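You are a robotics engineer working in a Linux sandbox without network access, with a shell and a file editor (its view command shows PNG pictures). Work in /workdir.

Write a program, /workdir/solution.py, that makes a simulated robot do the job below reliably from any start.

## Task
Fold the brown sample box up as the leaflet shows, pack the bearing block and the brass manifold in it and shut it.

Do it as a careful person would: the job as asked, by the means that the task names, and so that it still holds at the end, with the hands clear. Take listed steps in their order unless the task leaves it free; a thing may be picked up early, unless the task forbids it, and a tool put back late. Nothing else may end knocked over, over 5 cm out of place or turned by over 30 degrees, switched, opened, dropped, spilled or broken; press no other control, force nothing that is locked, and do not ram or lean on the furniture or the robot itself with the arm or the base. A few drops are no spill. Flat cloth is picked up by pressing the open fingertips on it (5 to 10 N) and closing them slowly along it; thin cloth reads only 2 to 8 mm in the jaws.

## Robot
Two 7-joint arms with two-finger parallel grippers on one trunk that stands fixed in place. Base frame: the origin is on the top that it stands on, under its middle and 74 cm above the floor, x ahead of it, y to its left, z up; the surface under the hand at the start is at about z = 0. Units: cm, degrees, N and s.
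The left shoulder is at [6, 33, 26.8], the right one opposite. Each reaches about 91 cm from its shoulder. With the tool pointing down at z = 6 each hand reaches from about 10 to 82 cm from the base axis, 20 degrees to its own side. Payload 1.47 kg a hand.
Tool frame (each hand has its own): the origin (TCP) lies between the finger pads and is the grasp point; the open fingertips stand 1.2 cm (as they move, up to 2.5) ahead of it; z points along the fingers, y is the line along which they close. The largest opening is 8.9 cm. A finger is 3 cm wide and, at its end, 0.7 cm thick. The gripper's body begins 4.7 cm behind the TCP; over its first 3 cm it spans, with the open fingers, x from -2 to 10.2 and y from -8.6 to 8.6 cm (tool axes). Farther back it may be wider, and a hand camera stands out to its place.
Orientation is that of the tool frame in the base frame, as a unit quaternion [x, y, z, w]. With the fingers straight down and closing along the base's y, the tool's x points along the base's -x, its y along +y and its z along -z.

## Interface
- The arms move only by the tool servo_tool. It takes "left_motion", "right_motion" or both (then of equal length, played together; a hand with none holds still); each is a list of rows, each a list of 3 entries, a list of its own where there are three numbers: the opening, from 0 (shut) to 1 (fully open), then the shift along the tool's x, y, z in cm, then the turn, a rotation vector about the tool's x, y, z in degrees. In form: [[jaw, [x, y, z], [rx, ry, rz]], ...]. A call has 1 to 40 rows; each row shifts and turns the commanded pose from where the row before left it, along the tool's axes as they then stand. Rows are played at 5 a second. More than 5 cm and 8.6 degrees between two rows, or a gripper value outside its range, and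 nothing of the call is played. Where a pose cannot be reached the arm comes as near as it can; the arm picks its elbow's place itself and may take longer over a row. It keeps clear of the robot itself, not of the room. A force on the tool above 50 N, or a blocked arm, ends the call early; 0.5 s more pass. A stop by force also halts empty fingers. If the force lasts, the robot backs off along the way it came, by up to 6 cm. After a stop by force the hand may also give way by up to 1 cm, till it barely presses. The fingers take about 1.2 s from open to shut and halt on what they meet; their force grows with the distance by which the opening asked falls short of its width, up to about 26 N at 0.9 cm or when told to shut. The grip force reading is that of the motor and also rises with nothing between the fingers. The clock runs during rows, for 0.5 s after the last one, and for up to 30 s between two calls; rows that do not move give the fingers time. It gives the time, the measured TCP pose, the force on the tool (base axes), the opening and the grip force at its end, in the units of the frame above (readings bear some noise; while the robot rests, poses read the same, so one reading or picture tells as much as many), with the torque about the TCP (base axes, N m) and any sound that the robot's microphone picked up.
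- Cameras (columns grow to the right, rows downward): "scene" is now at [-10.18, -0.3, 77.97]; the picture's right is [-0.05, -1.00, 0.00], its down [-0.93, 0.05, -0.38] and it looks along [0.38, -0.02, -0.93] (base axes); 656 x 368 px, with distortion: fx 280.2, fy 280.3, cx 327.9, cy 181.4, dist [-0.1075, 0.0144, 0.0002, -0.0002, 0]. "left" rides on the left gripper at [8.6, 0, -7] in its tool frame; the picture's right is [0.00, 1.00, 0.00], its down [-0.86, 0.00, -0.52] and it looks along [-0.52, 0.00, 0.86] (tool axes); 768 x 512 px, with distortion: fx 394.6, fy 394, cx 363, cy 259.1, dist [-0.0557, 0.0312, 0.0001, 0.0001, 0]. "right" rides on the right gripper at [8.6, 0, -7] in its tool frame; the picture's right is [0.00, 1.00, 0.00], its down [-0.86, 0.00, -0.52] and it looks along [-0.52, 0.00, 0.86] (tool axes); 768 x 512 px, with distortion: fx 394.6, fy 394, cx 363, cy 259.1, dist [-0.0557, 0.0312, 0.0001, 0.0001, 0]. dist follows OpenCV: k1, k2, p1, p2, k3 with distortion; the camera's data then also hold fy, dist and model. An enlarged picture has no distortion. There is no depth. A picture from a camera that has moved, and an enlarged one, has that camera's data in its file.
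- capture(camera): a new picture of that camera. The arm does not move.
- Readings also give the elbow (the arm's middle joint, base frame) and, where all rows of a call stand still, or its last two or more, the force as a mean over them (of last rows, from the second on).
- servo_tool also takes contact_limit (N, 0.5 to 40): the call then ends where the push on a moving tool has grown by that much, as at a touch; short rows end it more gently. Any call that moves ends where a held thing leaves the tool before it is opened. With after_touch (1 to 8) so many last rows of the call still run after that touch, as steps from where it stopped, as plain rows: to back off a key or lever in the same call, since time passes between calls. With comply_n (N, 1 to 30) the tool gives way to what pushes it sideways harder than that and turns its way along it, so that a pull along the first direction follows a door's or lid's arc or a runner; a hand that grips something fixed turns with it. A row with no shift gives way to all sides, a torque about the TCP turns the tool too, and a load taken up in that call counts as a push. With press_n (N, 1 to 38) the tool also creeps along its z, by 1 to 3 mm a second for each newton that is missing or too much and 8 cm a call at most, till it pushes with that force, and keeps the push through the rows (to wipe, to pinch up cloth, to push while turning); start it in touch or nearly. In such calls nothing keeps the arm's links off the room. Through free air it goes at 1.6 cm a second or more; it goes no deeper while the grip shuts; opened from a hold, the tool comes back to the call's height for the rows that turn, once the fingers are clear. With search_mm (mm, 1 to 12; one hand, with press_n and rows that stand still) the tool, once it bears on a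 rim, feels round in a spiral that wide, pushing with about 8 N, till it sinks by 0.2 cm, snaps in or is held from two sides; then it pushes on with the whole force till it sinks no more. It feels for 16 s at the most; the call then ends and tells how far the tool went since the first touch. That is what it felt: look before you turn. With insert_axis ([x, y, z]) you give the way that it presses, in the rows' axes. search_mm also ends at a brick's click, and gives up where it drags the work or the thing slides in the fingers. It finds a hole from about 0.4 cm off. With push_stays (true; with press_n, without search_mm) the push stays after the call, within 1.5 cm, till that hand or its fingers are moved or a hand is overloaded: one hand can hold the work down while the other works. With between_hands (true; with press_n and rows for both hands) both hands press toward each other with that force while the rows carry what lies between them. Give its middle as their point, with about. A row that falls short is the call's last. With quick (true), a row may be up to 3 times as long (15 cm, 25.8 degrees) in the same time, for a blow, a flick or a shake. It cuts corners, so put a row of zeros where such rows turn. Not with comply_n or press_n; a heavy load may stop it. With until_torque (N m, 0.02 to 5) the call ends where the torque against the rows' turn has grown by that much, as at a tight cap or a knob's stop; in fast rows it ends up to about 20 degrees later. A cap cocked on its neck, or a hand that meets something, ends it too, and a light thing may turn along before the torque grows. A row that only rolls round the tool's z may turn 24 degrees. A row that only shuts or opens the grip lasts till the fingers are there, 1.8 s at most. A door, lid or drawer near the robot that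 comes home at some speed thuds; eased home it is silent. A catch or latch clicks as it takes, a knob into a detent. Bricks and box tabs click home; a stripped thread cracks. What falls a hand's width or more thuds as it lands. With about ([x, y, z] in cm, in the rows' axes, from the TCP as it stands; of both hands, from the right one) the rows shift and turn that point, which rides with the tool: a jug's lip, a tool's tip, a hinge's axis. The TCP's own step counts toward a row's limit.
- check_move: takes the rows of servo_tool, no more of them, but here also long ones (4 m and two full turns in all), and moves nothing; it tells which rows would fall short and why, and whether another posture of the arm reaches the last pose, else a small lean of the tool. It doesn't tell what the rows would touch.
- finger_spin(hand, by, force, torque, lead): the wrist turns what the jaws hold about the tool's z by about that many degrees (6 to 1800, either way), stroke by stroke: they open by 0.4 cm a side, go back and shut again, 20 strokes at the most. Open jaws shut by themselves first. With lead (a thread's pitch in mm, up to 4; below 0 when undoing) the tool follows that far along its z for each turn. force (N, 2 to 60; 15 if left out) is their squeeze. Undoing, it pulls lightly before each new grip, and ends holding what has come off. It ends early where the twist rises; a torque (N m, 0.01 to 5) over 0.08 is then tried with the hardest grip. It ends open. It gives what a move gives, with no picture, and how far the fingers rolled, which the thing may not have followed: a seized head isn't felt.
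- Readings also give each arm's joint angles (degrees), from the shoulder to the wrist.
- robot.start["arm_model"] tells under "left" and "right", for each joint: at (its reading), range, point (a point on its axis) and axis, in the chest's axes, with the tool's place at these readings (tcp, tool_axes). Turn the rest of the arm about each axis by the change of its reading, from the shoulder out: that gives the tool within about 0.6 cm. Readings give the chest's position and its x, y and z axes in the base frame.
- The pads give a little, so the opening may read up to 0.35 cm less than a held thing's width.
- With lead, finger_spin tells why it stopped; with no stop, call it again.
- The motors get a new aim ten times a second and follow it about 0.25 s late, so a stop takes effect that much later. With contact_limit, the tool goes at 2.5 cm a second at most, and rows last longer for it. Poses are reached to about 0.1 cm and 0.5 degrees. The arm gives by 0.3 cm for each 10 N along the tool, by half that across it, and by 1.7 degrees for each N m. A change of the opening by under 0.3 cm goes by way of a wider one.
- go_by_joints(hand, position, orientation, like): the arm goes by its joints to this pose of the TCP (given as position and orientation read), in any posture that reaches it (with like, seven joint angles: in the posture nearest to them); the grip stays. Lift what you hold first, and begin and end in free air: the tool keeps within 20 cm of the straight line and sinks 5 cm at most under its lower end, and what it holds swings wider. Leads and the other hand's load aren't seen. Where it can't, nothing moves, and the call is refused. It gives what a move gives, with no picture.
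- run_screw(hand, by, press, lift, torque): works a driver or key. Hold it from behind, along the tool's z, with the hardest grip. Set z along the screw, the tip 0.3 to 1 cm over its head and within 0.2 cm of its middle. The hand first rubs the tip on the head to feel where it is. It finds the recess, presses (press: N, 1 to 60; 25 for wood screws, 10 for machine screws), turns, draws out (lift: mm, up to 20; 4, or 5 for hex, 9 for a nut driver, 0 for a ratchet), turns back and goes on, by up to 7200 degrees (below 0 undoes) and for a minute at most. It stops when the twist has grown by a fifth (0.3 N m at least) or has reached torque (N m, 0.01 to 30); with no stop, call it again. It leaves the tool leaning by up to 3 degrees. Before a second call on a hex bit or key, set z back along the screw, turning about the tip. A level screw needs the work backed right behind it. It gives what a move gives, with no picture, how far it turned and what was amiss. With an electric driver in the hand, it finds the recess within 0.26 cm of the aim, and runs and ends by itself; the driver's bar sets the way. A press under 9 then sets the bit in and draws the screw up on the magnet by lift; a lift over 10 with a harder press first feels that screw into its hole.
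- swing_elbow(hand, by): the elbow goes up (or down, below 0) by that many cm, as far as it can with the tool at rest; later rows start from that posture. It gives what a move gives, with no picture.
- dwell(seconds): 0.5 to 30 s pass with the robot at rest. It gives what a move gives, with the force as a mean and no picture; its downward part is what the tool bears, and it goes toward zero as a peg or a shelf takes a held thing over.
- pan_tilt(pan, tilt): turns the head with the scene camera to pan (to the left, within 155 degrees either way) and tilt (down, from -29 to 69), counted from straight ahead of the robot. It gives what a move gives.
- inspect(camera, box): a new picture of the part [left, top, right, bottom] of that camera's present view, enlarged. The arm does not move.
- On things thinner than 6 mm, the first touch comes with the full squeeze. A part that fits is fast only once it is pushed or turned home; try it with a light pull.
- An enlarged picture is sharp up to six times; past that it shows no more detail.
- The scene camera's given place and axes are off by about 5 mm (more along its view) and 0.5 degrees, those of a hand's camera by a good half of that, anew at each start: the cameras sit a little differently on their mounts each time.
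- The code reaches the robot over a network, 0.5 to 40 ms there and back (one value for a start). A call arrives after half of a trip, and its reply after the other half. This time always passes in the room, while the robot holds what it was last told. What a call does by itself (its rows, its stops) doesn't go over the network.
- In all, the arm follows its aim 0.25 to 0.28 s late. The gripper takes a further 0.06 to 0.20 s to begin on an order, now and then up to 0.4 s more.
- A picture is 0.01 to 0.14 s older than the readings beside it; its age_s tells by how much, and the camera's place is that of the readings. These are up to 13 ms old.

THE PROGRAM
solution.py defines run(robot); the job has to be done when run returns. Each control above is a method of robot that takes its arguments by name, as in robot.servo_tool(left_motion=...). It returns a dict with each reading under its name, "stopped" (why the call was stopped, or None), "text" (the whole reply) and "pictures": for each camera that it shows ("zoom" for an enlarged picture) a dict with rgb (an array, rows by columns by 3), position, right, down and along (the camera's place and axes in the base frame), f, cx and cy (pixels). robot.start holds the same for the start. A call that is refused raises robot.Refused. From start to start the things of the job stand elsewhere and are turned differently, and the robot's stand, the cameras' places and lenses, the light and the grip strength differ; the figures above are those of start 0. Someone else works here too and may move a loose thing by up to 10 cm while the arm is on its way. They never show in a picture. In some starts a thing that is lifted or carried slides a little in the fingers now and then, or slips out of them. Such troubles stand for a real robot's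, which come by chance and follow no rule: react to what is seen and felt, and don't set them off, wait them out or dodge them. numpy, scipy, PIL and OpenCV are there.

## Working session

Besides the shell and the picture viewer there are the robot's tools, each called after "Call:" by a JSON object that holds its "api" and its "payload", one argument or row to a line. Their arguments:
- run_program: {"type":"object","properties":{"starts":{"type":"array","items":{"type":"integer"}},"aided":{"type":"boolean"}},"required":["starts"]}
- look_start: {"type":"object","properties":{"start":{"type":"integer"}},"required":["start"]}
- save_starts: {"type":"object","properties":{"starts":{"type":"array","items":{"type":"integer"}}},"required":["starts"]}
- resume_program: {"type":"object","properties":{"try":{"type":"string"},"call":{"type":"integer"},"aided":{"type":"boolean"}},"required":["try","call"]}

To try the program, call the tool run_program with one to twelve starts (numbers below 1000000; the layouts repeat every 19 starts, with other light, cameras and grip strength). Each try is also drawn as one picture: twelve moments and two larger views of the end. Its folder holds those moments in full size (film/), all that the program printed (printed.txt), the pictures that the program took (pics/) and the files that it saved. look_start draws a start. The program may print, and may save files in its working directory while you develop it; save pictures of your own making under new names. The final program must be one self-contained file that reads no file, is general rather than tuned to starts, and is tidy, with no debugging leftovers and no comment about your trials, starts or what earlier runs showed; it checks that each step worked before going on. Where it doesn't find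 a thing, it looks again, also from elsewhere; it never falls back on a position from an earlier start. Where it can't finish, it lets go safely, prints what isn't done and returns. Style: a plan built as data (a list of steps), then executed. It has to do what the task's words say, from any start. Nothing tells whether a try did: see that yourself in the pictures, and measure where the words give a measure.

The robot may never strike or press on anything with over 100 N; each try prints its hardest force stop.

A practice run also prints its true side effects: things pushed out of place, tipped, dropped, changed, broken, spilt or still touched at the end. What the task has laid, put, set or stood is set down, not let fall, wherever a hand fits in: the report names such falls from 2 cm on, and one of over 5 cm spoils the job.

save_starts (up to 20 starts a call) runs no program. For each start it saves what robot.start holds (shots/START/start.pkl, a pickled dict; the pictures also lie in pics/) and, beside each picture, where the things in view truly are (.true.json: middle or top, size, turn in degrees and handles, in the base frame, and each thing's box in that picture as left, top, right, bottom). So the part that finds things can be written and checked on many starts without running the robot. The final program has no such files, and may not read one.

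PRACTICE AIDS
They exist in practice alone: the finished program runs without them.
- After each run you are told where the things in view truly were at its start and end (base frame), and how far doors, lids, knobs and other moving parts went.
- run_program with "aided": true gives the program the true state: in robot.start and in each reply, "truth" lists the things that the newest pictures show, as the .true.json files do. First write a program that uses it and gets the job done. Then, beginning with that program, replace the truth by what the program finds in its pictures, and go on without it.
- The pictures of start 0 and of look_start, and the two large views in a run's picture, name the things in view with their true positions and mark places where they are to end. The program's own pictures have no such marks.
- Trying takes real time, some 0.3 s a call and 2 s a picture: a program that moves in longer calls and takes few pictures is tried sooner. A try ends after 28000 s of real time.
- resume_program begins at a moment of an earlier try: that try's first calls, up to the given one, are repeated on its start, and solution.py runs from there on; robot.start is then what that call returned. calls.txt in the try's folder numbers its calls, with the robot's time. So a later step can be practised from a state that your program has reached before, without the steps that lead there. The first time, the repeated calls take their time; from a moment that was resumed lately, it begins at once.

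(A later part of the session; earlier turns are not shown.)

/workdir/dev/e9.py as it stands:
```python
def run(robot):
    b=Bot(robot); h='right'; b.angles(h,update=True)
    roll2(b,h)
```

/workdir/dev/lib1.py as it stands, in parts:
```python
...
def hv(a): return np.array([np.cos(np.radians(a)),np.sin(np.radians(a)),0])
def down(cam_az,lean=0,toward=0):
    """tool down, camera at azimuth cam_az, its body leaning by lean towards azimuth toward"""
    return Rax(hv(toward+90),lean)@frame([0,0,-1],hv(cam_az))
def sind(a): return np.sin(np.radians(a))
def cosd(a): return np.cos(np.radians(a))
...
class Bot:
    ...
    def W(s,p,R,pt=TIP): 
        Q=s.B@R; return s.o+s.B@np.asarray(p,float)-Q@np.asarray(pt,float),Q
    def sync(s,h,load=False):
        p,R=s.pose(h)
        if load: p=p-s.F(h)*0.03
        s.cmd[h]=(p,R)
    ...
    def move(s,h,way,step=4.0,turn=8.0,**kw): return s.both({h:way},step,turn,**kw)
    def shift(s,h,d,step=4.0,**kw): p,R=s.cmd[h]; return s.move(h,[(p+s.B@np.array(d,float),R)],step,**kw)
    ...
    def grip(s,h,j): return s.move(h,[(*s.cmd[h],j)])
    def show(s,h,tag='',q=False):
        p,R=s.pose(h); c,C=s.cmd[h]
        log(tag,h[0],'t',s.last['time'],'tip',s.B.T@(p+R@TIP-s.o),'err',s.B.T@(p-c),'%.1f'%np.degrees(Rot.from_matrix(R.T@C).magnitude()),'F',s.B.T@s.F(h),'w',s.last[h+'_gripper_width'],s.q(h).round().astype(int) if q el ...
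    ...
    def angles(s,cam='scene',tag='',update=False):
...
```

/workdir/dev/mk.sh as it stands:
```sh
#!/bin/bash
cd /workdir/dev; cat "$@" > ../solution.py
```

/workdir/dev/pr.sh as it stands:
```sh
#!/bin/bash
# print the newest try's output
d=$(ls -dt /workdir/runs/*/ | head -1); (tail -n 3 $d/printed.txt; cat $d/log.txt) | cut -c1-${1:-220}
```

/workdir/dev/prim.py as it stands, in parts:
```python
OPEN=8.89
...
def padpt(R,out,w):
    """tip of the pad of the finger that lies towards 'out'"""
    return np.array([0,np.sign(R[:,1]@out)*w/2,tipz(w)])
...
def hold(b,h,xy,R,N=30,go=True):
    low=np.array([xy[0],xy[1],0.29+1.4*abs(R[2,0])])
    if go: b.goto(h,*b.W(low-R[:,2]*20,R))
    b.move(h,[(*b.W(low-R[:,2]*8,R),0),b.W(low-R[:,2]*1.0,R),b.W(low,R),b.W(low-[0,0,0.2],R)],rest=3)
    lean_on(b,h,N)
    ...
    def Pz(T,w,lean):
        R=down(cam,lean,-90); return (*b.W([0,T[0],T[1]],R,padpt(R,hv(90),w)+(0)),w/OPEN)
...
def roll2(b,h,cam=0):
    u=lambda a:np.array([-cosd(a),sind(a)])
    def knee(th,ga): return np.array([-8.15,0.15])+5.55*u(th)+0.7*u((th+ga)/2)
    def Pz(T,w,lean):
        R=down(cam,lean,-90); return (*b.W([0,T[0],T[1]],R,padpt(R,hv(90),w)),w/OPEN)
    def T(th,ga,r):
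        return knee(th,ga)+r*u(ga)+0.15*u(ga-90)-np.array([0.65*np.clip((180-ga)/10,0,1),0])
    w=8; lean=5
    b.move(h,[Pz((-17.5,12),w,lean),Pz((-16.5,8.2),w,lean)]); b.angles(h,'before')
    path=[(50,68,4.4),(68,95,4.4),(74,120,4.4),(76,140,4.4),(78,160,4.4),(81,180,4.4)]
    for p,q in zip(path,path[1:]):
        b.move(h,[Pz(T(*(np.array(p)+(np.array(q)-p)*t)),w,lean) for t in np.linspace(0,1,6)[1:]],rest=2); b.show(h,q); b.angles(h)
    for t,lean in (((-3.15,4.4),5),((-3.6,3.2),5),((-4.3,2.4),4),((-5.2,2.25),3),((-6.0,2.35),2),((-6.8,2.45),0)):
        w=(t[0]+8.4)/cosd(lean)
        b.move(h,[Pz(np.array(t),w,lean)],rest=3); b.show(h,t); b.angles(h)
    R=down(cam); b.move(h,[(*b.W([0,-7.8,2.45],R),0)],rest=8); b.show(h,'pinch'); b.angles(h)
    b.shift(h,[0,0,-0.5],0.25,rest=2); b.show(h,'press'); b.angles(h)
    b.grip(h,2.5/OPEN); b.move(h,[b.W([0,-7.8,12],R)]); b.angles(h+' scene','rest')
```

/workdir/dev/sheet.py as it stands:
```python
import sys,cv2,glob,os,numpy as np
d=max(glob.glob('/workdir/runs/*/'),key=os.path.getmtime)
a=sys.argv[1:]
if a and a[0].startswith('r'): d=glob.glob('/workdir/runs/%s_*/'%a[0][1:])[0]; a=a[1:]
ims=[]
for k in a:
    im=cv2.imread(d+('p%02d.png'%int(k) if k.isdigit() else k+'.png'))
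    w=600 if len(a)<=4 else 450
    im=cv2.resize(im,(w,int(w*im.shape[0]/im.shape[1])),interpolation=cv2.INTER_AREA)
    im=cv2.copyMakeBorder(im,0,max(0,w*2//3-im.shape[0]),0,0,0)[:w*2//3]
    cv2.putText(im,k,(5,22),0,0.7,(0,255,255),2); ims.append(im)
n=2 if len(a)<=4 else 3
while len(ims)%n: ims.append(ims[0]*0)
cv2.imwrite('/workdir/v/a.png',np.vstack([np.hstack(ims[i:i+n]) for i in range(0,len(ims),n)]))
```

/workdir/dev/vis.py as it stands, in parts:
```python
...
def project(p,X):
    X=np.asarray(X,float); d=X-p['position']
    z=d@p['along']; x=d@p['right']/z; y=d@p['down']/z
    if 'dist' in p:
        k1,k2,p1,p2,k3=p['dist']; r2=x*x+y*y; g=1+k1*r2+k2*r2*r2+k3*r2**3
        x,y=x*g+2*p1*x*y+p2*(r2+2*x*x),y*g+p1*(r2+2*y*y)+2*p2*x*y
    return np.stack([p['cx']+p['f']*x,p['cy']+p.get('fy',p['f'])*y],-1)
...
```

View /workdir/v/a.png

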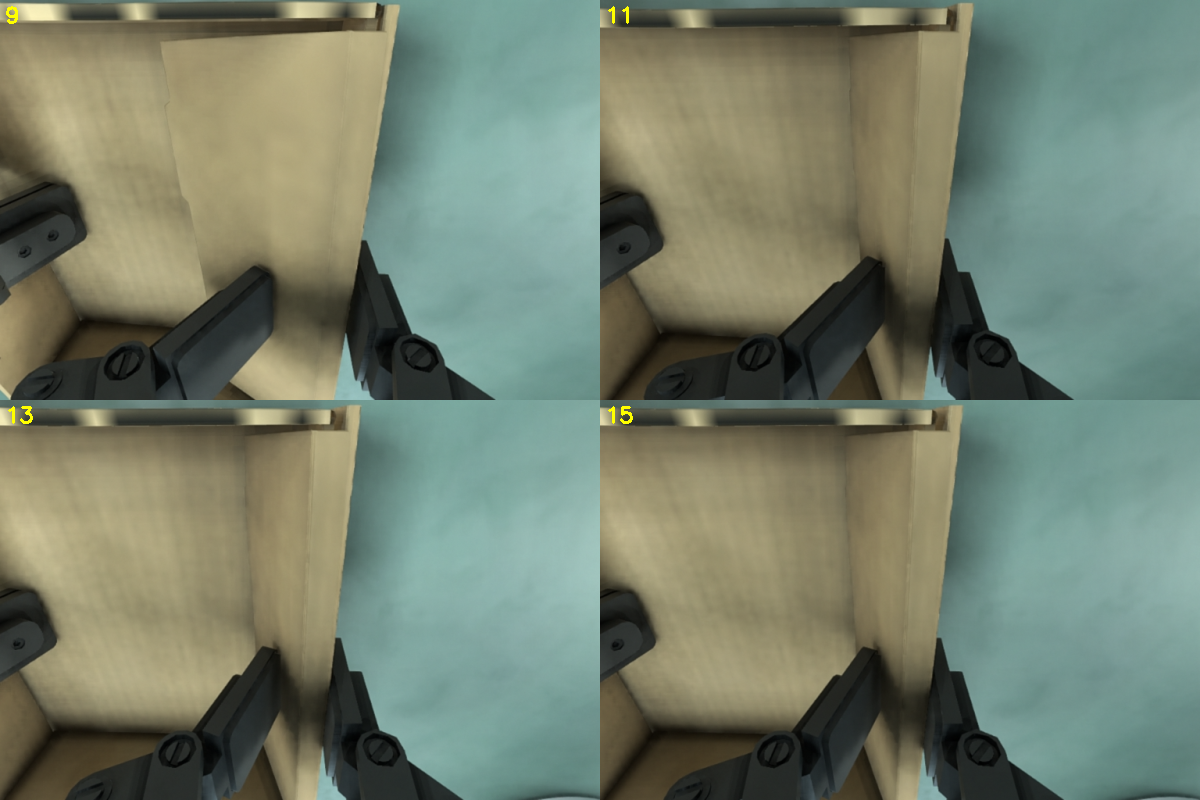

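```bash
cd /workdir/dev; python3 - <<'E'
import pickle,numpy as np,cv2
from vis import *
for k in (9,13):
    p=pickle.load(open('../runs/037_start13/p%02d.pkl'%k,'rb'))
    for t in p['truth']:
        if any(w in t['name'] for w in ('inner','top','front wall')) or t['name']=='brown sample box': print(t)
p=pickle.load(open('../runs/037_start13/p13.pkl','rb'))
im=p['rgb'][:,:,::-1].astype(float); im=np.clip((im/255)**0.7*255*1.1,0,255).astype(np.uint8)
p9=pickle.load(open('../runs/037_start13/p10.pkl','rb'))['rgb'][:,:,::-1]
a=cv2.resize(im[0:400,250:500],None,fx=2.4,fy=2.4,interpolation=cv2.INTER_CUBIC); b=cv2.resize(p9[0:400,250:500],None,fx=2.4,fy=2.4,interpolation=cv2.INTER_CUBIC)
cv2.imwrite('../v/a.png',np.hstack([b,a]))
E
```

```text
{'name': 'brown sample box', 'centre': [27.1, -3.3, 0.1], 'size': [17.3, 16.3, 0.3], 'yaw': 1.0, 'tilt': 0, 'foot_top_z': [0.0, 0.3]}
{'name': 'brown sample box wall top', 'centre': [27.3, -11.1, 5.6], 'moves': 'turns', 'axis': [-1.0, -0.02, 0.0], 'pivot': [27.3, -11.4, 5.7], 'now': 90.1, 'shut_open': [90.0, 0.0]}
{'name': 'brown sample box inner wall', 'centre': [27.3, -8.3, 4.4], 'handles': [[27.2, -6.6, 3.6]], 'moves': 'turns', 'axis': [-1.0, -0.02, 0.0], 'pivot': [27.3, -10.7, 5.6], 'now': 25.8, 'shut_open': [90.0, 0.0]}
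{'name': 'brown sample box front wall', 'centre': [27.3, -11.5, 2.9], 'moves': 'turns', 'axis': [-1.0, -0.02, 0.0], 'pivot': [27.4, -11.5, 0.2], 'now': 90.5, 'shut_open': [90.0, 0.0]}
{'name': 'brown sample box', 'centre': [27.2, -3.3, 0.1], 'size': [17.3, 16.3, 0.3], 'yaw': 1.0, 'tilt': 0, 'foot_top_z': [0.0, 0.3]}
{'name': 'brown sample box wall top', 'centre': [27.3, -11.2, 5.6], 'moves': 'turns', 'axis': [-1.0, -0.02, 0.0], 'pivot': [27.4, -11.6, 5.7], 'now': 97.9, 'shut_open': [90.0, 0.0]}
{'name': 'brown sample box inner wall', 'centre': [27.3, -9.9, 3.0], 'handles': [[27.3, -9.2, 1.3]], 'moves': 'turns', 'axis': [-1.0, -0.02, 0.0], 'pivot': [27.3, -10.9, 5.6], 'now': 61.7, 'shut_open': [90.0, 0.0]}
{'name': 'brown sample box front wall', 'centre': [27.4, -11.5, 2.9], 'moves': 'turns', 'axis': [-1.0, -0.02, 0.0], 'pivot': [27.4, -11.5, 0.2], 'now': 89.0, 'shut_open': [90.0, 0.0]}
```

View /workdir/v/a.png

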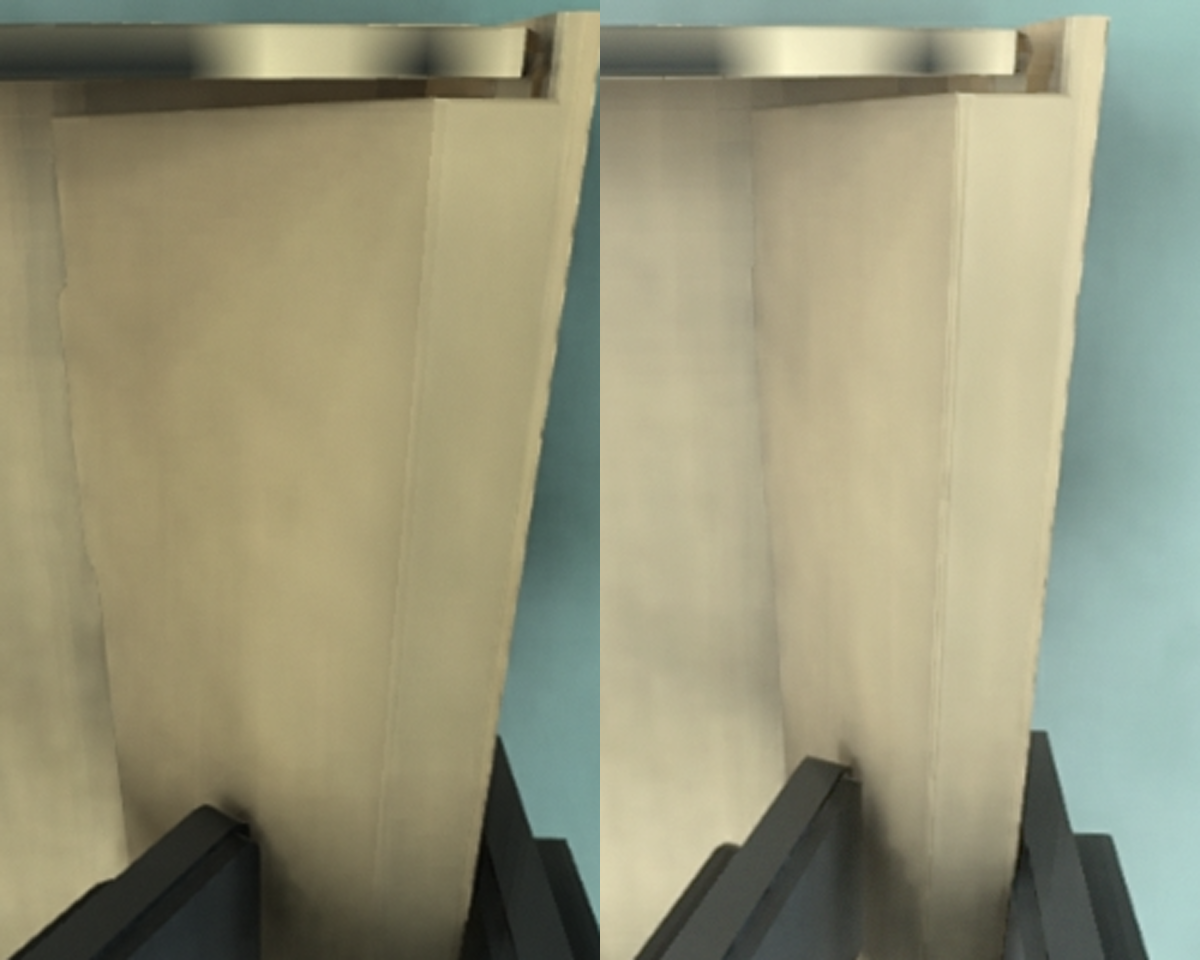

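```bash
cd /workdir/dev
python3 - <<'E'
s=open('prim.py').read()
a=s.index("    for t,lean in (((-3.15,4.4),5)"); 
s=s[:a]+'''    for ga in (197,214,231,246):
        t=np.array([-7.46,5.65 if ga>205 else 6])+4.55*u(ga)+0.15*u(ga-90); w=(t[0]+8.6)
        b.move(h,[Pz(t,w,0)],rest=2); b.show(h,t); b.angles(h)
    b.shift(h,[0,0,0.25],rest=2); b.show(h,'ease')
    def G(w,lean,z):
        R=down(cam,lean,-90); return (*b.W([0,-8.3,z],R,padpt(R,hv(-90),w)),0)
    z=1.5
    for lean in (3,6,9,3,0,3,6):
        w=b.last[h+'_gripper_width']; b.move(h,[G(max(1,w-0.5),lean,z)],turn=2,rest=2); b.show(h,lean); b.angles(h)
        if b.last[h+'_gripper_width']<1.2: break
    b.move(h,[G(1,0,z)],turn=2,rest=2); b.show(h,'pinch'); b.angles(h)
    b.shift(h,[0,0,-0.5],0.25,rest=2); b.show(h,'press'); b.angles(h)
    b.grip(h,3/OPEN); b.grip(h,3/OPEN); R=down(cam); b.move(h,[b.W([0,-7.8,12],R)]); b.angles(h+' scene','rest')
'''
open('prim.py','w').write(s)
E
./mk.sh lib1.py kin0.py prim.py e9.py
```

```text
(no output)
```

Call:
{"api": "resume_program", "payload": {
  "try": "036_start13",
  "call": 156,
  "aided": true
}}

```text
start 13: the program ran to its end; ended at 288 s after 45 calls; force stops 0; side effects: sb box is still touched; sb box inner is still touched; picture: runs/038_start13/film.png
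truly, at the start (base frame, cm): brown sample box middle [15.6, -2.5, 0.2], turned 7.0 degrees; bearing block middle [56.1, -35.2, 0.9], turned -60.0 degrees; brown sample box inside top [15.6, -2.4, 0.3], turned 7.0 degrees; brass manifold middle [26.1, 29.0, 0.9], turned -147.0 degrees; leaflet middle [44.9, 3.0, 13.3], turned -92.0 degrees; brown sample box right back ear middle [25.6, 9.5, 0.2], turned to 0.0 degrees (shut 90.0, open 0.0); stapler arm middle [39.5, -30.9, 4.1], turned to -0.0 degrees (shut 0.0, open 9.0); brown sample box right side middle [26.9, -1.1, 0.2], turned to -0.0 degrees (shut 90.0, open 0.0); brown sample box right front ear middle [28.2, -11.8, 0.2], turned to -0.0 degrees (shut 90.0, open 0.0); brown sample box right lid wing middle [23.1, 20.2, 0.2], turned to 0.0 degrees (shut 90.0, open 0.0); stapler middle [39.5, -31.0, 1.6], turned 77.0 degrees; brown sample box back wall middle [14.2, 8.3, 0.2], turned to -0.0 degrees (shut 90.0, open 0.0); brown sample box inner wall middle [17.7, -19.5, 0.2], turned to -0.0 degrees (shut 90.0, open 0.0); brown sample box wall top middle [17.3, -16.5, 0.2], turned to -0.0 degrees (shut 90.0, open 0.0); brown sample box front wall middle [16.9, -13.4, 0.2], turned to -0.0 degrees (shut 90.0, open 0.0); brown sample box lid middle [12.9, 18.6, 0.2], turned to 0.0 degrees (shut 90.0, open 0.0)
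truly, at the end (base frame, cm): brown sample box middle [26.9, -3.4, 0.2], turned 0.0 degrees; brown sample box inside top [26.9, -3.2, 0.3], turned 0.0 degrees; brass manifold middle [27.0, 45.9, 0.9], turned -120.0 degrees; brown sample box inner wall middle [27.0, -12.7, 5.5], turned to 43.0 degrees (shut 90.0, open 0.0); brown sample box back wall middle [26.8, 7.6, 0.2], turned to 0.0 degrees (shut 90.0, open 0.0); brown sample box right back ear middle [32.7, 4.6, 3.0], turned to 88.3 degrees (shut 90.0, open 0.0); brown sample box wall top middle [27.0, -15.4, 4.3], turned to 72.3 degrees (shut 90.0, open 0.0); brown sample box front wall middle [27.0, -13.5, 2.1], turned to 43.5 degrees (shut 90.0, open 0.0); brown sample box left back ear middle [20.9, 4.4, 3.1], turned to 90.1 degrees (shut 90.0, open 0.0); brown sample box right front ear middle [32.8, -11.2, 3.0], turned to 89.3 degrees (shut 90.0, open 0.0); brown sample box left front ear middle [21.1, -11.3, 3.1], turned to 88.1 degrees (shut 90.0, open 0.0); brown sample box right side middle [35.7, -3.3, 2.9], turned to 87.1 degrees (shut 90.0, open 0.0); brown sample box left side middle [18.1, -3.4, 2.9], turned to 86.8 degrees (shut 90.0, open 0.0); brown sample box lid middle [26.7, 18.0, 0.2], turned to -0.0 degrees (shut 90.0, open 0.0); brown sample box left lid wing middle [16.4, 18.2, 0.2], turned to 0.1 degrees (shut 90.0, open 0.0); stapler middle [39.5, -31.0, 1.6], turned 77.0 degrees
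truly, parts that move: brown sample box right back ear turns from 90 (shut) to 0 (open) degrees: 0 at the start, 0 to 88.4 on the way, 88.3 at the end; stapler arm turns from 0 (shut) to 9 (open) degrees: -0 at the start, -0 to -0 on the way, -0 at the end; brown sample box right side turns from 90 (shut) to 0 (open) degrees: -0 at the start, -0 to 90.2 on the way, 87.1 at the end; brown sample box right front ear turns from 90 (shut) to 0 (open) degrees: -0 at the start, -0 to 93.1 on the way, 89.3 at the end; brown sample box right lid wing turns from 90 (shut) to 0 (open) degrees: 0 at the start, 0 to 0 on the way, 0 at the end; brown sample box back wall turns from 90 (shut) to 0 (open) degrees: -0 at the start, -0 to 0.3 on the way, 0 at the end; brown sample box inner wall turns from 90 (shut) to 0 (open) degrees: -0 at the start, -0 to 65.8 on the way, 43 at the end; brown sample box wall top turns from 90 (shut) to 0 (open) degrees: -0 at the start, -0 to 97.4 on the way, 72.3 at the end
```

```bash
cd /workdir/dev; ./pr.sh 170 | tail -n +11
```

```text
(81, 180, 4.4) r t 264.5 tip [ 0.04 -7.99  5.21] err [0.04 0.07 0.15] 0.2 F [-1.7  -0.07  4.2 ] w 8.27 
  [7]  ([27.1, -3.3, 0.1], 1.0, 0) wt=41.6 iw=25.3 lfe=91.6 rfe=90.9
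[-3.06  4.81] r t 266.3 tip [ 0.02 -5.85  4.72] err [ 0.01 -0.02  0.2 ] 0.3 F [-1.09  0.72  3.5 ] w 5.7 
  [8]  ([27.1, -3.3, 0.1], 1.0, 0) iw=23.4 wt=66.2 fw=90 lfe=93.5 rfe=92.5 ls=86.5
[-3.6   3.23] r t 267.5 tip [ 0.06 -6.16  3.28] err [ 0.05 -0.04  0.25] 0.4 F [-0.  -0.2  5.7] w 5.01 
  [9]  ([27.1, -3.3, 0.1], 1.0, 0) wt=92.1 iw=25.8 lfe=93.1 rfe=93.1 rs=89.6 ls=89.6
[-4.48  2.21] r t 269.2 tip [ 0.1  -6.49  2.39] err [0.08 0.06 0.27] 0.5 F [0.01 0.4  5.8 ] w 4.39 
  [10]  ([27.1, -3.3, 0.1], 1.0, 0) iw=46.7 wt=97.3 fw=89.4 lfe=90.7 rfe=90.7 rs=90.2 ls=90.2
[-5.47  1.55] r t 270.3 tip [ 0.1  -6.74  1.95] err [0.09 0.29 0.39] 0.3 F [-1.52  4.83 10.2 ] w 3.95 
  [11]  ([27.1, -3.3, 0.1], 1.0, 0) iw=62.3 lfe=89.6 rfe=89.7
ease r t 271.5 tip [ 0.11 -6.76  1.97] err [0.09 0.26 0.16] 0.5 F [-1.75  2.83  6.1 ] w 3.92 
3 r t 272.8 tip [ 0.08 -6.75  2.03] err [ 0.07 -0.11  0.46] 1.1 F [-1.53 -7.67 16.3 ] w 3.92 
  [12]  ([27.1, -3.3, 0.1], 1.0, 0) iw=62.8 fw=88.9 l=-0.4
6 r t 274.2 tip [ 0.09 -6.72  2.14] err [ 0.08 -0.09  0.48] 0.9 F [-1.25 -8.38 17.2 ] w 3.85 
  [13]  ([27.2, -3.3, 0.1], 1.0, 0) 
9 r t 275.6 tip [ 0.09 -6.74  2.22] err [ 0.08 -0.07  0.47] 0.8 F [-1.9  -5.87 15.5 ] w 3.8 
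  [14]  ([27.2, -3.3, 0.1], 1.0, 0) 
3 r t 277.1 tip [ 0.09 -6.72  2.03] err [ 0.08 -0.04  0.46] 0.7 F [-1.4  -5.68 16.3 ] w 3.89 
  [15]  ([27.2, -3.3, 0.1], 1.0, 0) 
0 r t 278.5 tip [ 0.12 -6.72  1.94] err [ 0.11 -0.09  0.46] 0.7 F [-1.65 -8.57 19.4 ] w 3.95 
  [16]  ([27.2, -3.3, 0.1], 1.0, 0) iw=65.8 wt=94.4 fw=89.7 rs=89.7 ls=89.7
3 r t 279.9 tip [ 0.1  -6.7   2.01] err [ 0.09 -0.08  0.44] 1.2 F [-1.67 -9.47 18.2 ] w 3.85 
  [17]  ([27.2, -3.3, 0.1], 1.0, 0) iw=64 wt=96.1 fw=89.2
6 r t 281.2 tip [ 0.11 -6.72  2.1 ] err [ 0.11 -0.04  0.44] 1.1 F [-0.9  -5.69 16.4 ] w 3.83 
  [18]  ([27.2, -3.3, 0.1], 1.0, 0) 
pinch r t 283.3 tip [ 0.13 -6.87  2.23] err [0.12 0.89 0.69] 1.0 F [-3.07 13.36 15.9 ] w 3.63 
  [19]  ([27.2, -3.4, 0.1], 1.0, 0) wt=96.7
press r t 284.6 tip [ 0.14 -6.84  1.99] err [0.12 0.94 0.95] 0.8 F [-5.88 12.5  22.8 ] w 3.83 
  [20]  ([27.2, -3.4, 0.1], 1.0, 0) 
   >> stopped in row 3 (right hand): the held thing left the tool; the commanded pose is now the measured one
  [22] rest ([26.9, -3.4, 0.2], 0.0, 0) iw=43 wt=72.3 fw=43.5 rfe=89.3 lfe=88.1 rs=87.1 ls=86.8 l=-0
```

```bash
cd /workdir/dev; cat > t3.py <<'E'
import pickle,numpy as np,cv2
from vis import *
def tipz(w): return -3.0+np.sqrt(5.5**2-(0.49*w-0.81)**2)
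ims=[]
for k,w in ((7,8.27),(8,5.7),(11,3.95),(19,3.63)):
    p=pickle.load(open('../runs/038_start13/p%02d.pkl'%k,'rb'))
    y=np.array(p['right']); z=0.52*-np.array(p['down'])+0.856*np.array(p['along']); z/=np.linalg.norm(z); x=np.cross(y,z)
    R=np.column_stack([x,y,z]); tcp=np.array(p['position'])-R@[8.6,0,-7]
    im=p['rgb'][:,:,::-1].copy()
    def line(P,c):
        uv=project(p,P); cv2.polylines(im,[np.round(uv*8).astype(np.int32)],False,c,1,cv2.LINE_AA,3)
    for s in (1,-1):
        line([tcp+R@[a,s*w/2,b] for a,b in((1.5,tipz(w)-4),(1.5,tipz(w)),(-1.5,tipz(w)),(-1.5,tipz(w)-4))],(0,255,0))
    T={t['name'][17:]:t for t in p['truth']}
    t=T['inner wall']; pv=np.array(t['pivot']); d=np.array(t['centre'])-pv; d[0]=0; d/=np.linalg.norm(d); ax=np.array(t['axis'])
    for r in (0,5.2): line([pv+r*d+8*ax,pv+r*d-8*ax],(0,0,255))
    print(k,tcp,pv,d)
    ims.append(im[:,60:660])
cv2.imwrite('../v/a.png',np.vstack([np.hstack(ims[:2]),np.hstack(ims[2:])]))
E
python3 t3.py
```

```text
7 [ 27.32736324 -11.47116756   7.50062917] [ 27.3 -11.    6.2] [0.         0.92847669 0.37139068]
8 [27.25221586 -9.12802909  7.03999522] [ 27.3 -10.9   5.9] [0. 1. 0.]
11 [ 27.33652042 -10.02832832   4.2628277 ] [ 27.3 -10.9   5.6] [ 0.          0.35897908 -0.93334561]
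19 [ 27.37270892 -10.19058523   4.51389728] [ 27.4 -11.    5.6] [ 0.          0.35897908 -0.93334561]
```

View /workdir/v/a.png

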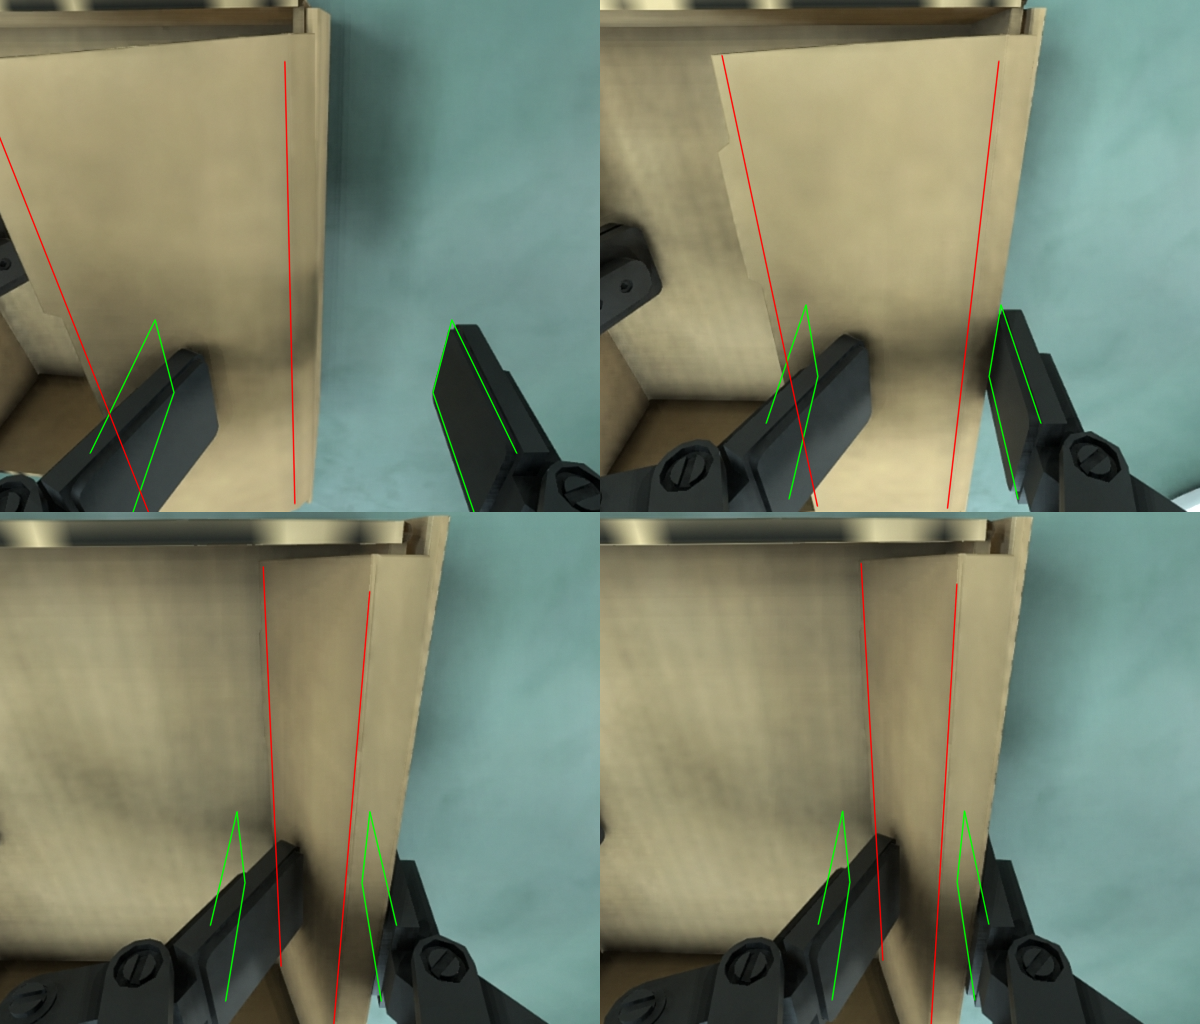

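```bash
cd /workdir/dev
cat >> prim.py <<'E'
def roll3(b,h,cam=0,cam2=0):
    u=lambda a:np.array([-cosd(a),sind(a)])
    def knee(th,ga): return np.array([-8.15,0.15])+5.55*u(th)+0.7*u(th+np.clip(ga-th-25,(ga-th)/2,95))
    R=down(cam,5,-90); sup=1.5*abs(R[1,0])+0.65*abs(R[1,1])
    def T(th,ga,r):
        t=knee(th,ga)+r*u(ga)+0.15*u(ga-90)+np.array([sup*np.clip((ga-180)/15,-1,1),0])
        return b.W([0,t[0],t[1]],R)
    b.move(h,[(*b.W([0,-18,12],R),0),b.W([0,-17,8],R)]); b.angles(h,'before')
    path=[(50,68,4.4),(68,95,4.4),(74,120,4.4),(77,140,4.3),(80,160,4.1),(84,180,4.0),(88,200,4.0),(89,220,4.2),(89,240,4.3)]
    for p,q in zip(path,path[1:]):
        b.move(h,[T(*(np.array(p)+(np.array(q)-p)*t)) for t in np.linspace(0,1,6)[1:]],rest=2); b.show(h,q); b.angles(h)
    b.last=b.r.dwell(seconds=3)
    b.move(h,[T(89,225,4.3),T(89,210,4.3),T(88,195,4.5),b.W([0,-2,8],R),b.W([0,-5,11],R)]); b.angles(h,'rest')
    R=down(cam2); 
    def J(y,z,w): return (*b.W([0,y,z],R,padpt(R,hv(-90),w)),max(0,w/OPEN))
    b.move(h,[J(-13.5,10,6.8),J(-13.5,2.9,6.8)]); b.angles(h,'round')
    b.move(h,[J(-8.3-5.6*cosd(a),min(3.3,5.55*sind(a)-1.1),6.8) for a in np.linspace(45,89,9)],rest=2); b.show(h,'wall'); b.angles(h)
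    for ga,z in ((200,3.2),(210,2.5),(220,1.8),(230,1.2),(240,0.7),(250,0.6),(260,1.0),(268,1.5)):
        e=np.array([-7.52,6.0])+5.2*u(ga)+0.15*u(ga-90); w=e[0]+8.35-0.35
        p,Q,j=J(-8.35,z,w+0.25); b.move(h,[(p,Q,w/OPEN)],0.4,rest=2); b.show(h,ga); b.angles(h)
    p,Q,j=J(-8.3,1.6,1); b.move(h,[(p,Q,0)],rest=4); b.show(h,'pinch'); b.angles(h)
    b.shift(h,[0,0,-0.8],0.25,rest=2); b.show(h,'press'); b.angles(h)
    b.shift(h,[0,0,0.4],0.25); b.grip(h,3/OPEN); b.grip(h,3/OPEN); b.move(h,[b.W([0,-7.8,12],R)]); b.angles(h+' scene','rest')
E
cat > e9.py <<'E'
def run(robot):
    b=Bot(robot); h='right'; b.angles(h,update=True)
    b.move(h,[b.W([0,-18,12],down(0))])
    p,R=b.cmd['left']; b.move('left',[(p+[0,0,1.6],R)],0.4); b.sync('left'); hold(b,'left',(0,5.5),down(0,28,90),N=20,go=False); b.angles(h,update=True)
    roll3(b,h)
E
./mk.sh lib1.py kin0.py prim.py e9.py
```

```text
(no output)
```

Call:
{"api": "resume_program", "payload": {
  "try": "036_start13",
  "call": 156,
  "aided": true
}}

```text
start 13: the program crashed; ended at 309 s after 60 calls; force stops 1, the hardest at 50 N; side effects: sb box is still touched; sb box front is still touched; sb box roll is still touched; sb box inner is still touched; picture: runs/039_start13/film.png
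truly, at the start (base frame, cm): brown sample box middle [15.6, -2.5, 0.2], turned 7.0 degrees; bearing block middle [56.1, -35.2, 0.9], turned -60.0 degrees; brown sample box inside top [15.6, -2.4, 0.3], turned 7.0 degrees; brass manifold middle [26.1, 29.0, 0.9], turned -147.0 degrees; leaflet middle [44.9, 3.0, 13.3], turned -92.0 degrees; brown sample box right back ear middle [25.6, 9.5, 0.2], turned to 0.0 degrees (shut 90.0, open 0.0); stapler arm middle [39.5, -30.9, 4.1], turned to -0.0 degrees (shut 0.0, open 9.0); brown sample box right side middle [26.9, -1.1, 0.2], turned to -0.0 degrees (shut 90.0, open 0.0); brown sample box right front ear middle [28.2, -11.8, 0.2], turned to -0.0 degrees (shut 90.0, open 0.0); brown sample box right lid wing middle [23.1, 20.2, 0.2], turned to 0.0 degrees (shut 90.0, open 0.0); stapler middle [39.5, -31.0, 1.6], turned 77.0 degrees; brown sample box back wall middle [14.2, 8.3, 0.2], turned to -0.0 degrees (shut 90.0, open 0.0); brown sample box inner wall middle [17.7, -19.5, 0.2], turned to -0.0 degrees (shut 90.0, open 0.0); brown sample box wall top middle [17.3, -16.5, 0.2], turned to -0.0 degrees (shut 90.0, open 0.0); brown sample box front wall middle [16.9, -13.4, 0.2], turned to -0.0 degrees (shut 90.0, open 0.0); brown sample box lid middle [12.9, 18.6, 0.2], turned to 0.0 degrees (shut 90.0, open 0.0)
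truly, at the end (base frame, cm): brown sample box middle [27.0, -3.7, 2.9], turned 1.0 degrees; brown sample box inside top [27.0, -3.5, 3.0], turned 1.0 degrees; brass manifold middle [27.0, 45.9, 0.9], turned -120.0 degrees; brown sample box inner wall middle [27.1, -10.8, 12.2], turned to 62.7 degrees (shut 90.0, open 0.0); brown sample box wall top middle [27.1, -13.4, 11.0], turned to 28.9 degrees (shut 90.0, open 0.0); brown sample box front wall middle [27.1, -12.4, 8.1], turned to 49.8 degrees (shut 90.0, open 0.0); brown sample box back wall middle [26.8, 6.8, 0.2], turned to 17.2 degrees (shut 90.0, open 0.0); brown sample box right back ear middle [32.7, 4.8, 3.1], turned to 87.8 degrees (shut 90.0, open 0.0); brown sample box left back ear middle [21.0, 4.6, 3.2], turned to 89.6 degrees (shut 90.0, open 0.0); brown sample box right front ear middle [32.9, -10.3, 8.2], turned to 84.8 degrees (shut 90.0, open 0.0); brown sample box left front ear middle [21.1, -10.5, 8.3], turned to 84.1 degrees (shut 90.0, open 0.0); brown sample box right side middle [35.8, -2.7, 5.5], turned to 86.7 degrees (shut 90.0, open 0.0); brown sample box left side middle [18.1, -2.9, 5.5], turned to 86.1 degrees (shut 90.0, open 0.0); brown sample box lid middle [26.7, 17.2, 0.2], turned to 1.4 degrees (shut 90.0, open 0.0); brown sample box left lid wing middle [16.4, 17.4, 0.2], turned to 0.1 degrees (shut 90.0, open 0.0); brown sample box lid flap middle [26.6, 27.2, 0.2], turned to 0.0 degrees (shut 90.0, open 0.0)
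truly, parts that move: brown sample box right back ear turns from 90 (shut) to 0 (open) degrees: 0 at the start, 0 to 88.4 on the way, 87.8 at the end; stapler arm turns from 0 (shut) to 9 (open) degrees: -0 at the start, -0 to -0 on the way, -0 at the end; brown sample box right side turns from 90 (shut) to 0 (open) degrees: -0 at the start, -0 to 90.4 on the way, 86.7 at the end; brown sample box right front ear turns from 90 (shut) to 0 (open) degrees: -0 at the start, -0 to 94.3 on the way, 84.8 at the end; brown sample box right lid wing turns from 90 (shut) to 0 (open) degrees: 0 at the start, 0 to 0 on the way, 0 at the end; brown sample box back wall turns from 90 (shut) to 0 (open) degrees: -0 at the start, -0 to 17.2 on the way, 17.2 at the end; brown sample box inner wall turns from 90 (shut) to 0 (open) degrees: -0 at the start, -0 to 76.9 on the way, 62.7 at the end; brown sample box wall top turns from 90 (shut) to 0 (open) degrees: -0 at the start, -0 to 98 on the way, 28.9 at the end
Traceback (most recent call last):
  File "solution.py", line 336, in run
    roll3(b,h)
    ~~~~~^^^^^
  File "solution.py", line 331, in roll3
    b.shift(h,[0,0,0.4],0.25); b.grip(h,3/OPEN); b.grip(h,3/OPEN); b.move(h,[b.W([0,-7.8,12],R)]); b.angles(h+' scene','rest')
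                                                                   ~~~~~~^^^^^^^^^^^^^^^^^^^^^^^^
  File "solution.py", line 68, in move
    def move(s,h,way,step=4.0,turn=8.0,**kw): return s.both({h:way},step,turn,**kw)
                                                     ~~~~~~^^^^^^^^^^^^^^^^^^^^^^^^
  File "solution.py", line 61, in both
    s.angles(' '.join(list(rows)+['scene'])); raise RuntimeError('abort')
                                              ^^^^^^^^^^^^^^^^^^^^^^^^^^^
RuntimeError: abort
```

```bash
cd /workdir/dev; ./pr.sh 170
```

```text
    s.angles(' '.join(list(rows)+['scene'])); raise RuntimeError('abort')
                                              ^^^^^^^^^^^^^^^^^^^^^^^^^^^
RuntimeError: abort
  [1]  ([27.1, -3.3, 0.1], 1.0, 0) iw=10.5 wt=9 rbe=88.4 lbe=90.2 fw=47.6 rs=86.7 lfe=87.5 rfe=88.7 ls=86.1
hold 4 l t 263.4 tip [0.1  5.4  0.32] err [ 0.27 -0.4   0.78] 1.1 F [-0.49  0.81 19.7 ] w 0.0 
  [2]  ([27.0, -3.2, 0.1], 1.0, 0) iw=9.9 wt=8.4 fw=45.6
  [3] before ([27.0, -3.2, 0.1], 1.0, 0) 
(68, 95, 4.4) r t 266.5 tip [  0.03 -10.82  10.39] err [ 0.04 -0.05  0.  ] 0.4 F [-0.32 -1.09 -0.3 ] w 0.01 
  [4]  ([27.0, -3.2, 0.1], 1.0, 0) iw=12.6 wt=11.3 fw=68.9
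(74, 120, 4.4) r t 268.5 tip [ 0.05 -8.13 10.22] err [0.04 0.05 0.15] 0.2 F [-1.69  0.43  4.5 ] w 0.01 
  [5]  ([27.0, -3.2, 0.1], 1.0, 0) iw=18.6 wt=17.4 fw=78 lfe=88.1
(77, 140, 4.3) r t 270.4 tip [ 0.   -6.62  9.08] err [ 0.   -0.04  0.01] 0.4 F [-0.14 -2.1   0.3 ] w 0.01 
  [6]  ([27.0, -3.2, 0.1], 1.0, 0) iw=18.1 wt=17.8 fw=90.5 lfe=90.3 rfe=90.1
(80, 160, 4.1) r t 272.4 tip [ 0.09 -5.41  7.85] err [0.08 0.07 0.2 ] 0.2 F [-1.4  -0.08  4.2 ] w 0.01 
  [7]  ([27.0, -3.2, 0.1], 1.0, 0) iw=25.3 wt=34.7 rfe=90.6 lfe=91.2
(84, 180, 4.0) r t 274.4 tip [ 0.07 -4.16  6.19] err [ 0.06 -0.04  0.07] 0.4 F [-1.32 -1.08  2.8 ] w 0.01 
  [8]  ([27.0, -3.2, 0.1], 1.0, 0) wt=62 rfe=93 lfe=93.6
(88, 200, 4.0) r t 276.3 tip [ 0.07 -3.17  4.59] err [0.07 0.03 0.06] 0.3 F [-0.31 -0.29  3.7 ] w 0.01 
  [9]  ([27.0, -3.2, 0.1], 1.0, 0) iw=28 wt=80.5 rfe=94.3 lfe=94.6 rs=88.2 ls=88.1
(89, 220, 4.2) r t 278.3 tip [ 0.11 -3.51  3.18] err [0.11 0.09 0.11] 0.2 F [1.53 1.77 3.4 ] w 0.01 
  [10]  ([27.0, -3.2, 0.1], 1.0, 0) iw=28.9 wt=97.1 rfe=92.5 lfe=92.5 rs=90.4 ls=90.4
(89, 240, 4.3) r t 280.2 tip [ 0.08 -4.49  2.2 ] err [0.08 0.14 0.2 ] 0.2 F [0.36 3.59 4.1 ] w 0.01 
  [11]  ([27.0, -3.2, 0.1], 1.0, 0) iw=52.8 wt=98 rfe=91.2 lfe=91
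  [12] rest ([27.0, -3.2, 0.1], 1.0, 0) iw=27.9 wt=56.5 rs=86.8 ls=86.2 fw=51.9 rfe=88.6 lfe=87.5
  [13] round ([27.0, -3.2, 0.1], 1.0, 0) iw=41.6 wt=76.7 fw=49.3 rfe=87.5 rs=90.4 ls=90.4
wall r t 289.6 tip [ 0.04 -5.03  2.71] err [ 0.03 -0.02 -0.03] 0.2 F [ 0.27 -1.9   1.9 ] w 6.89 
  [14]  ([27.0, -3.2, 0.1], 1.0, 0) iw=37.7 wt=75.3 fw=90.5 rfe=93.6 lfe=93.6 rs=87.8 ls=87.8
200 r t 291.0 tip [ 0.03 -5.54  2.87] err [ 0.02 -0.02 -0.02] 0.3 F [ 0.58 -1.21  0.4 ] w 5.95 
  [15]  ([27.0, -3.2, 0.1], 1.0, 0) iw=31 wt=55.2 fw=88 rfe=89.4 lfe=89.4 rs=86.9 ls=86.6
210 r t 292.3 tip [ 0.02 -5.67  2.74] err [0.01 0.06 0.49] 0.9 F [-3.55 -2.84 15.  ] w 5.89 
  [16]  ([27.0, -3.2, 0.1], 1.0, 0) iw=37.8 wt=51.3 fw=87.3
220 r t 293.7 tip [ 0.04 -5.91  2.05] err [0.03 0.07 0.42] 0.9 F [-1.57 -4.07 13.5 ] w 6.0 
  [17]  ([27.0, -3.2, 0.1], 1.0, 0) iw=44.1 wt=54.6 fw=84.9 rfe=89 lfe=89
230 r t 295.1 tip [ 0.07 -6.35  1.36] err [ 0.06 -0.06  0.25] 0.9 F [-1.39 -5.28 11.6 ] w 6.0 
  [18]  ([27.0, -3.2, 0.1], 1.0, 0) iw=47.4 fw=80 wt=62.5 lfe=88.4
240 r t 296.4 tip [ 0.04 -6.32  1.03] err [0.03 0.32 0.35] 0.6 F [-0.84  3.52  8.2 ] w 5.84 
  [19]  ([27.0, -3.2, 0.1], 1.0, 0) iw=55.1 wt=58.6 rfe=88.6
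250 r t 297.8 tip [ 0.09 -6.48  0.97] err [0.08 0.55 0.34] 0.5 F [-0.91 10.82  5.4 ] w 5.79 
  [20]  ([27.0, -3.4, 0.2], 1.0, 0) iw=56.9 wt=57.7
260 r t 299.7 tip [ 0.07 -7.1   1.11] err [0.05 0.36 0.06] 0.5 F [-0.15  8.7  -0.4 ] w 5.68 
  [21]  ([27.0, -3.8, 0.2], 1.0, 0) iw=61.3 fw=78.4 wt=53.7 ls=87
268 r t 301.1 tip [ 0.02 -7.39  1.59] err [0.   0.43 0.05] 0.4 F [ 1.19 10.98  0.  ] w 5.67 
  [22]  ([27.0, -4.0, 0.4], 1.0, 2) iw=64.3 fw=76.4 wt=50.7 bw=1.6 rfe=88.1
pinch r t 302.6 tip [ 0.01 -7.41  1.67] err [-0.01  0.39  0.03] 0.4 F [0.27 9.9  0.2 ] w 5.67 
  [23]  ([27.0, -4.0, 0.4], 1.0, 2) iw=65.4 fw=75.9 wt=49.8 rs=87.3
press r t 304.4 tip [ 0.03 -7.52  0.9 ] err [0.02 0.28 0.06] 0.4 F [-0.98  6.62 -0.8 ] w 5.75 
  [24]  ([27.0, -4.0, 0.2], 1.0, 0) iw=74.6 fw=76.8 wt=42.9 bw=0.1 ls=87.5
   >> stopped in row 3 (left hand): the force on the tool passed its limit at 50 N (the readings are from after the stop); the commanded pose is now the measured one
ABORT r t 308.9 tip [-0.   -7.75 10.15] err [0. 0. 0.] 0.0 F [-0.62 -0.89 -0.7 ] w 5.22 [106 -46 -60 155 -46  60  81]
  [26]  ([27.0, -3.7, 2.9], 1.0, 19) iw=62.7 wt=28.9 fw=49.8 bw=17.2 rbe=87.8 lbe=89.6 rfe=84.8 lfe=84.1 rs=86.7 ls=86.1 l=1.4
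```

```bash
cd /workdir/dev; python3 sheet.py 13 14 16 19; grep -n "" ../runs/039*/calls.txt | sed -n 183,195p | tr '\n' ';'
```

```text
183:183 280.3 s capture;184:184 283.8 s dwell;185:185 285.5 s servo_tool;186:186 285.5 s capture;187:187 286.9 s servo_tool;188:188 286.9 s capture;189:189 289.6 s servo_tool;190:190 289.6 s capture;191:191 291.0 s servo_tool;192:192 291.0 s capture;193:193 292.3 s servo_tool;194:194 292.4 s capture;195:195 293.7 s servo_tool;
```

View /workdir/v/a.png

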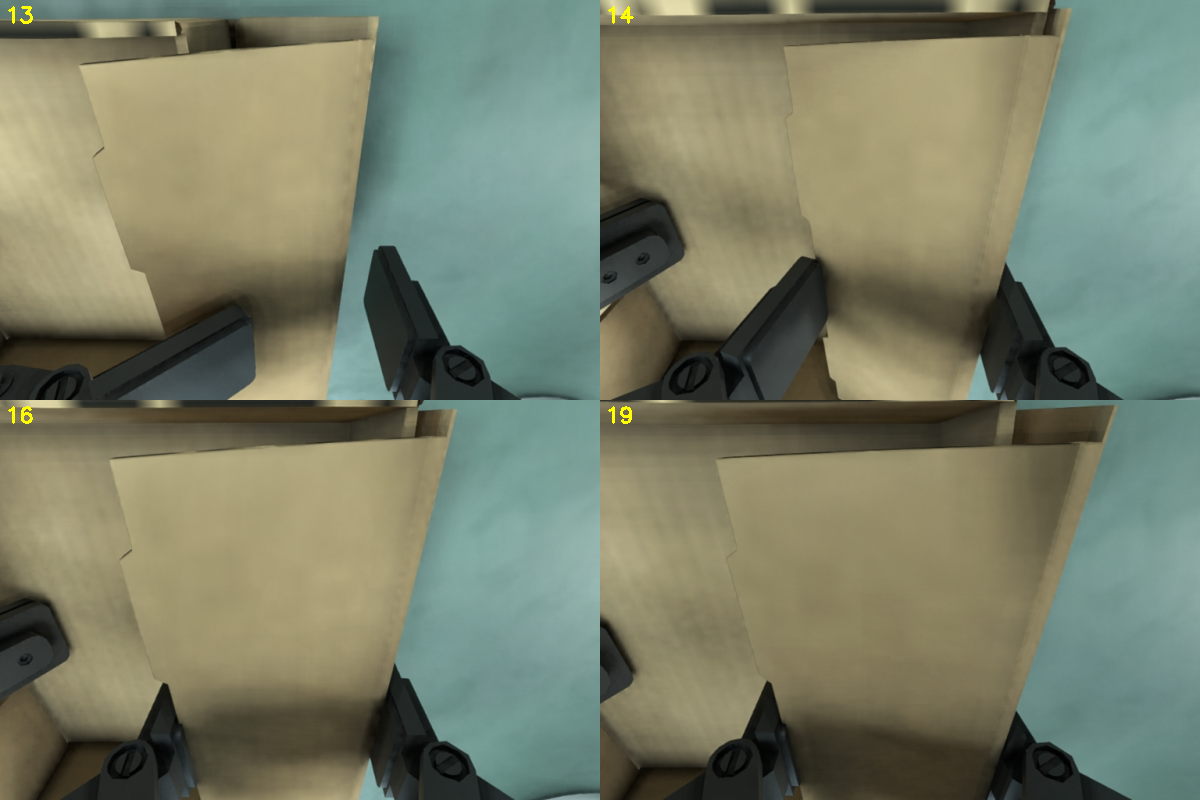

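```bash
cd /workdir/dev; cat >> prim.py <<'E'
def roll4(b,h,cam=0):
    def J(y,z,w,lean,sq=0):
        R=down(cam,lean,-90); return (*b.W([0,y,z],R,padpt(R,hv(-90),w)),max(0,(w-sq)/OPEN))
    b.move(h,[J(-13.5,11,8.6,7),J(-13.5,4.0,8.6,7)]); b.angles(h,'round')
    b.move(h,[J(-8.3-5.6*cosd(a),np.interp(a,[45,89],[4.0,4.7]),np.interp(a,[45,89],[8.6,7]),7) for a in np.linspace(45,89,9)],rest=2); b.show(h,'wall'); b.angles(h)
    b.move(h,[J(-8.35,4.7,6,7),J(-8.35,4.7,5.5,7,0.7)],rest=3); b.show(h,'squeeze'); b.angles(h)
    for z,lean,w in ((3.7,6,5.45),(2.7,5,5.2),(1.8,4,4.6),(1.0,3,3.8),(0.45,2,2.8),(0.45,0,2.0),(1.0,0,1.4),(1.6,0,1.0)):
        b.move(h,[J(-8.35,z,w,lean,0.5)],0.3,rest=2); b.show(h,z); b.angles(h)
    b.grip(h,0); b.show(h,'pinch'); b.angles(h)
    b.shift(h,[0,0,-0.8],0.25,rest=2); b.show(h,'press'); b.angles(h)
    b.shift(h,[0,0,0.4],0.25); b.grip(h,3/OPEN); b.grip(h,3/OPEN); b.angles(h,'open'); b.move(h,[b.W([0,-7.8,12],down(cam))]); b.angles(h+' scene','rest')
E
cat > e9.py <<'E'
def run(robot):
    b=Bot(robot); h='right'; b.angles(h,update=True)
    roll4(b,h)
E
./mk.sh lib1.py kin0.py prim.py e9.py
```

```text
(no output)
```

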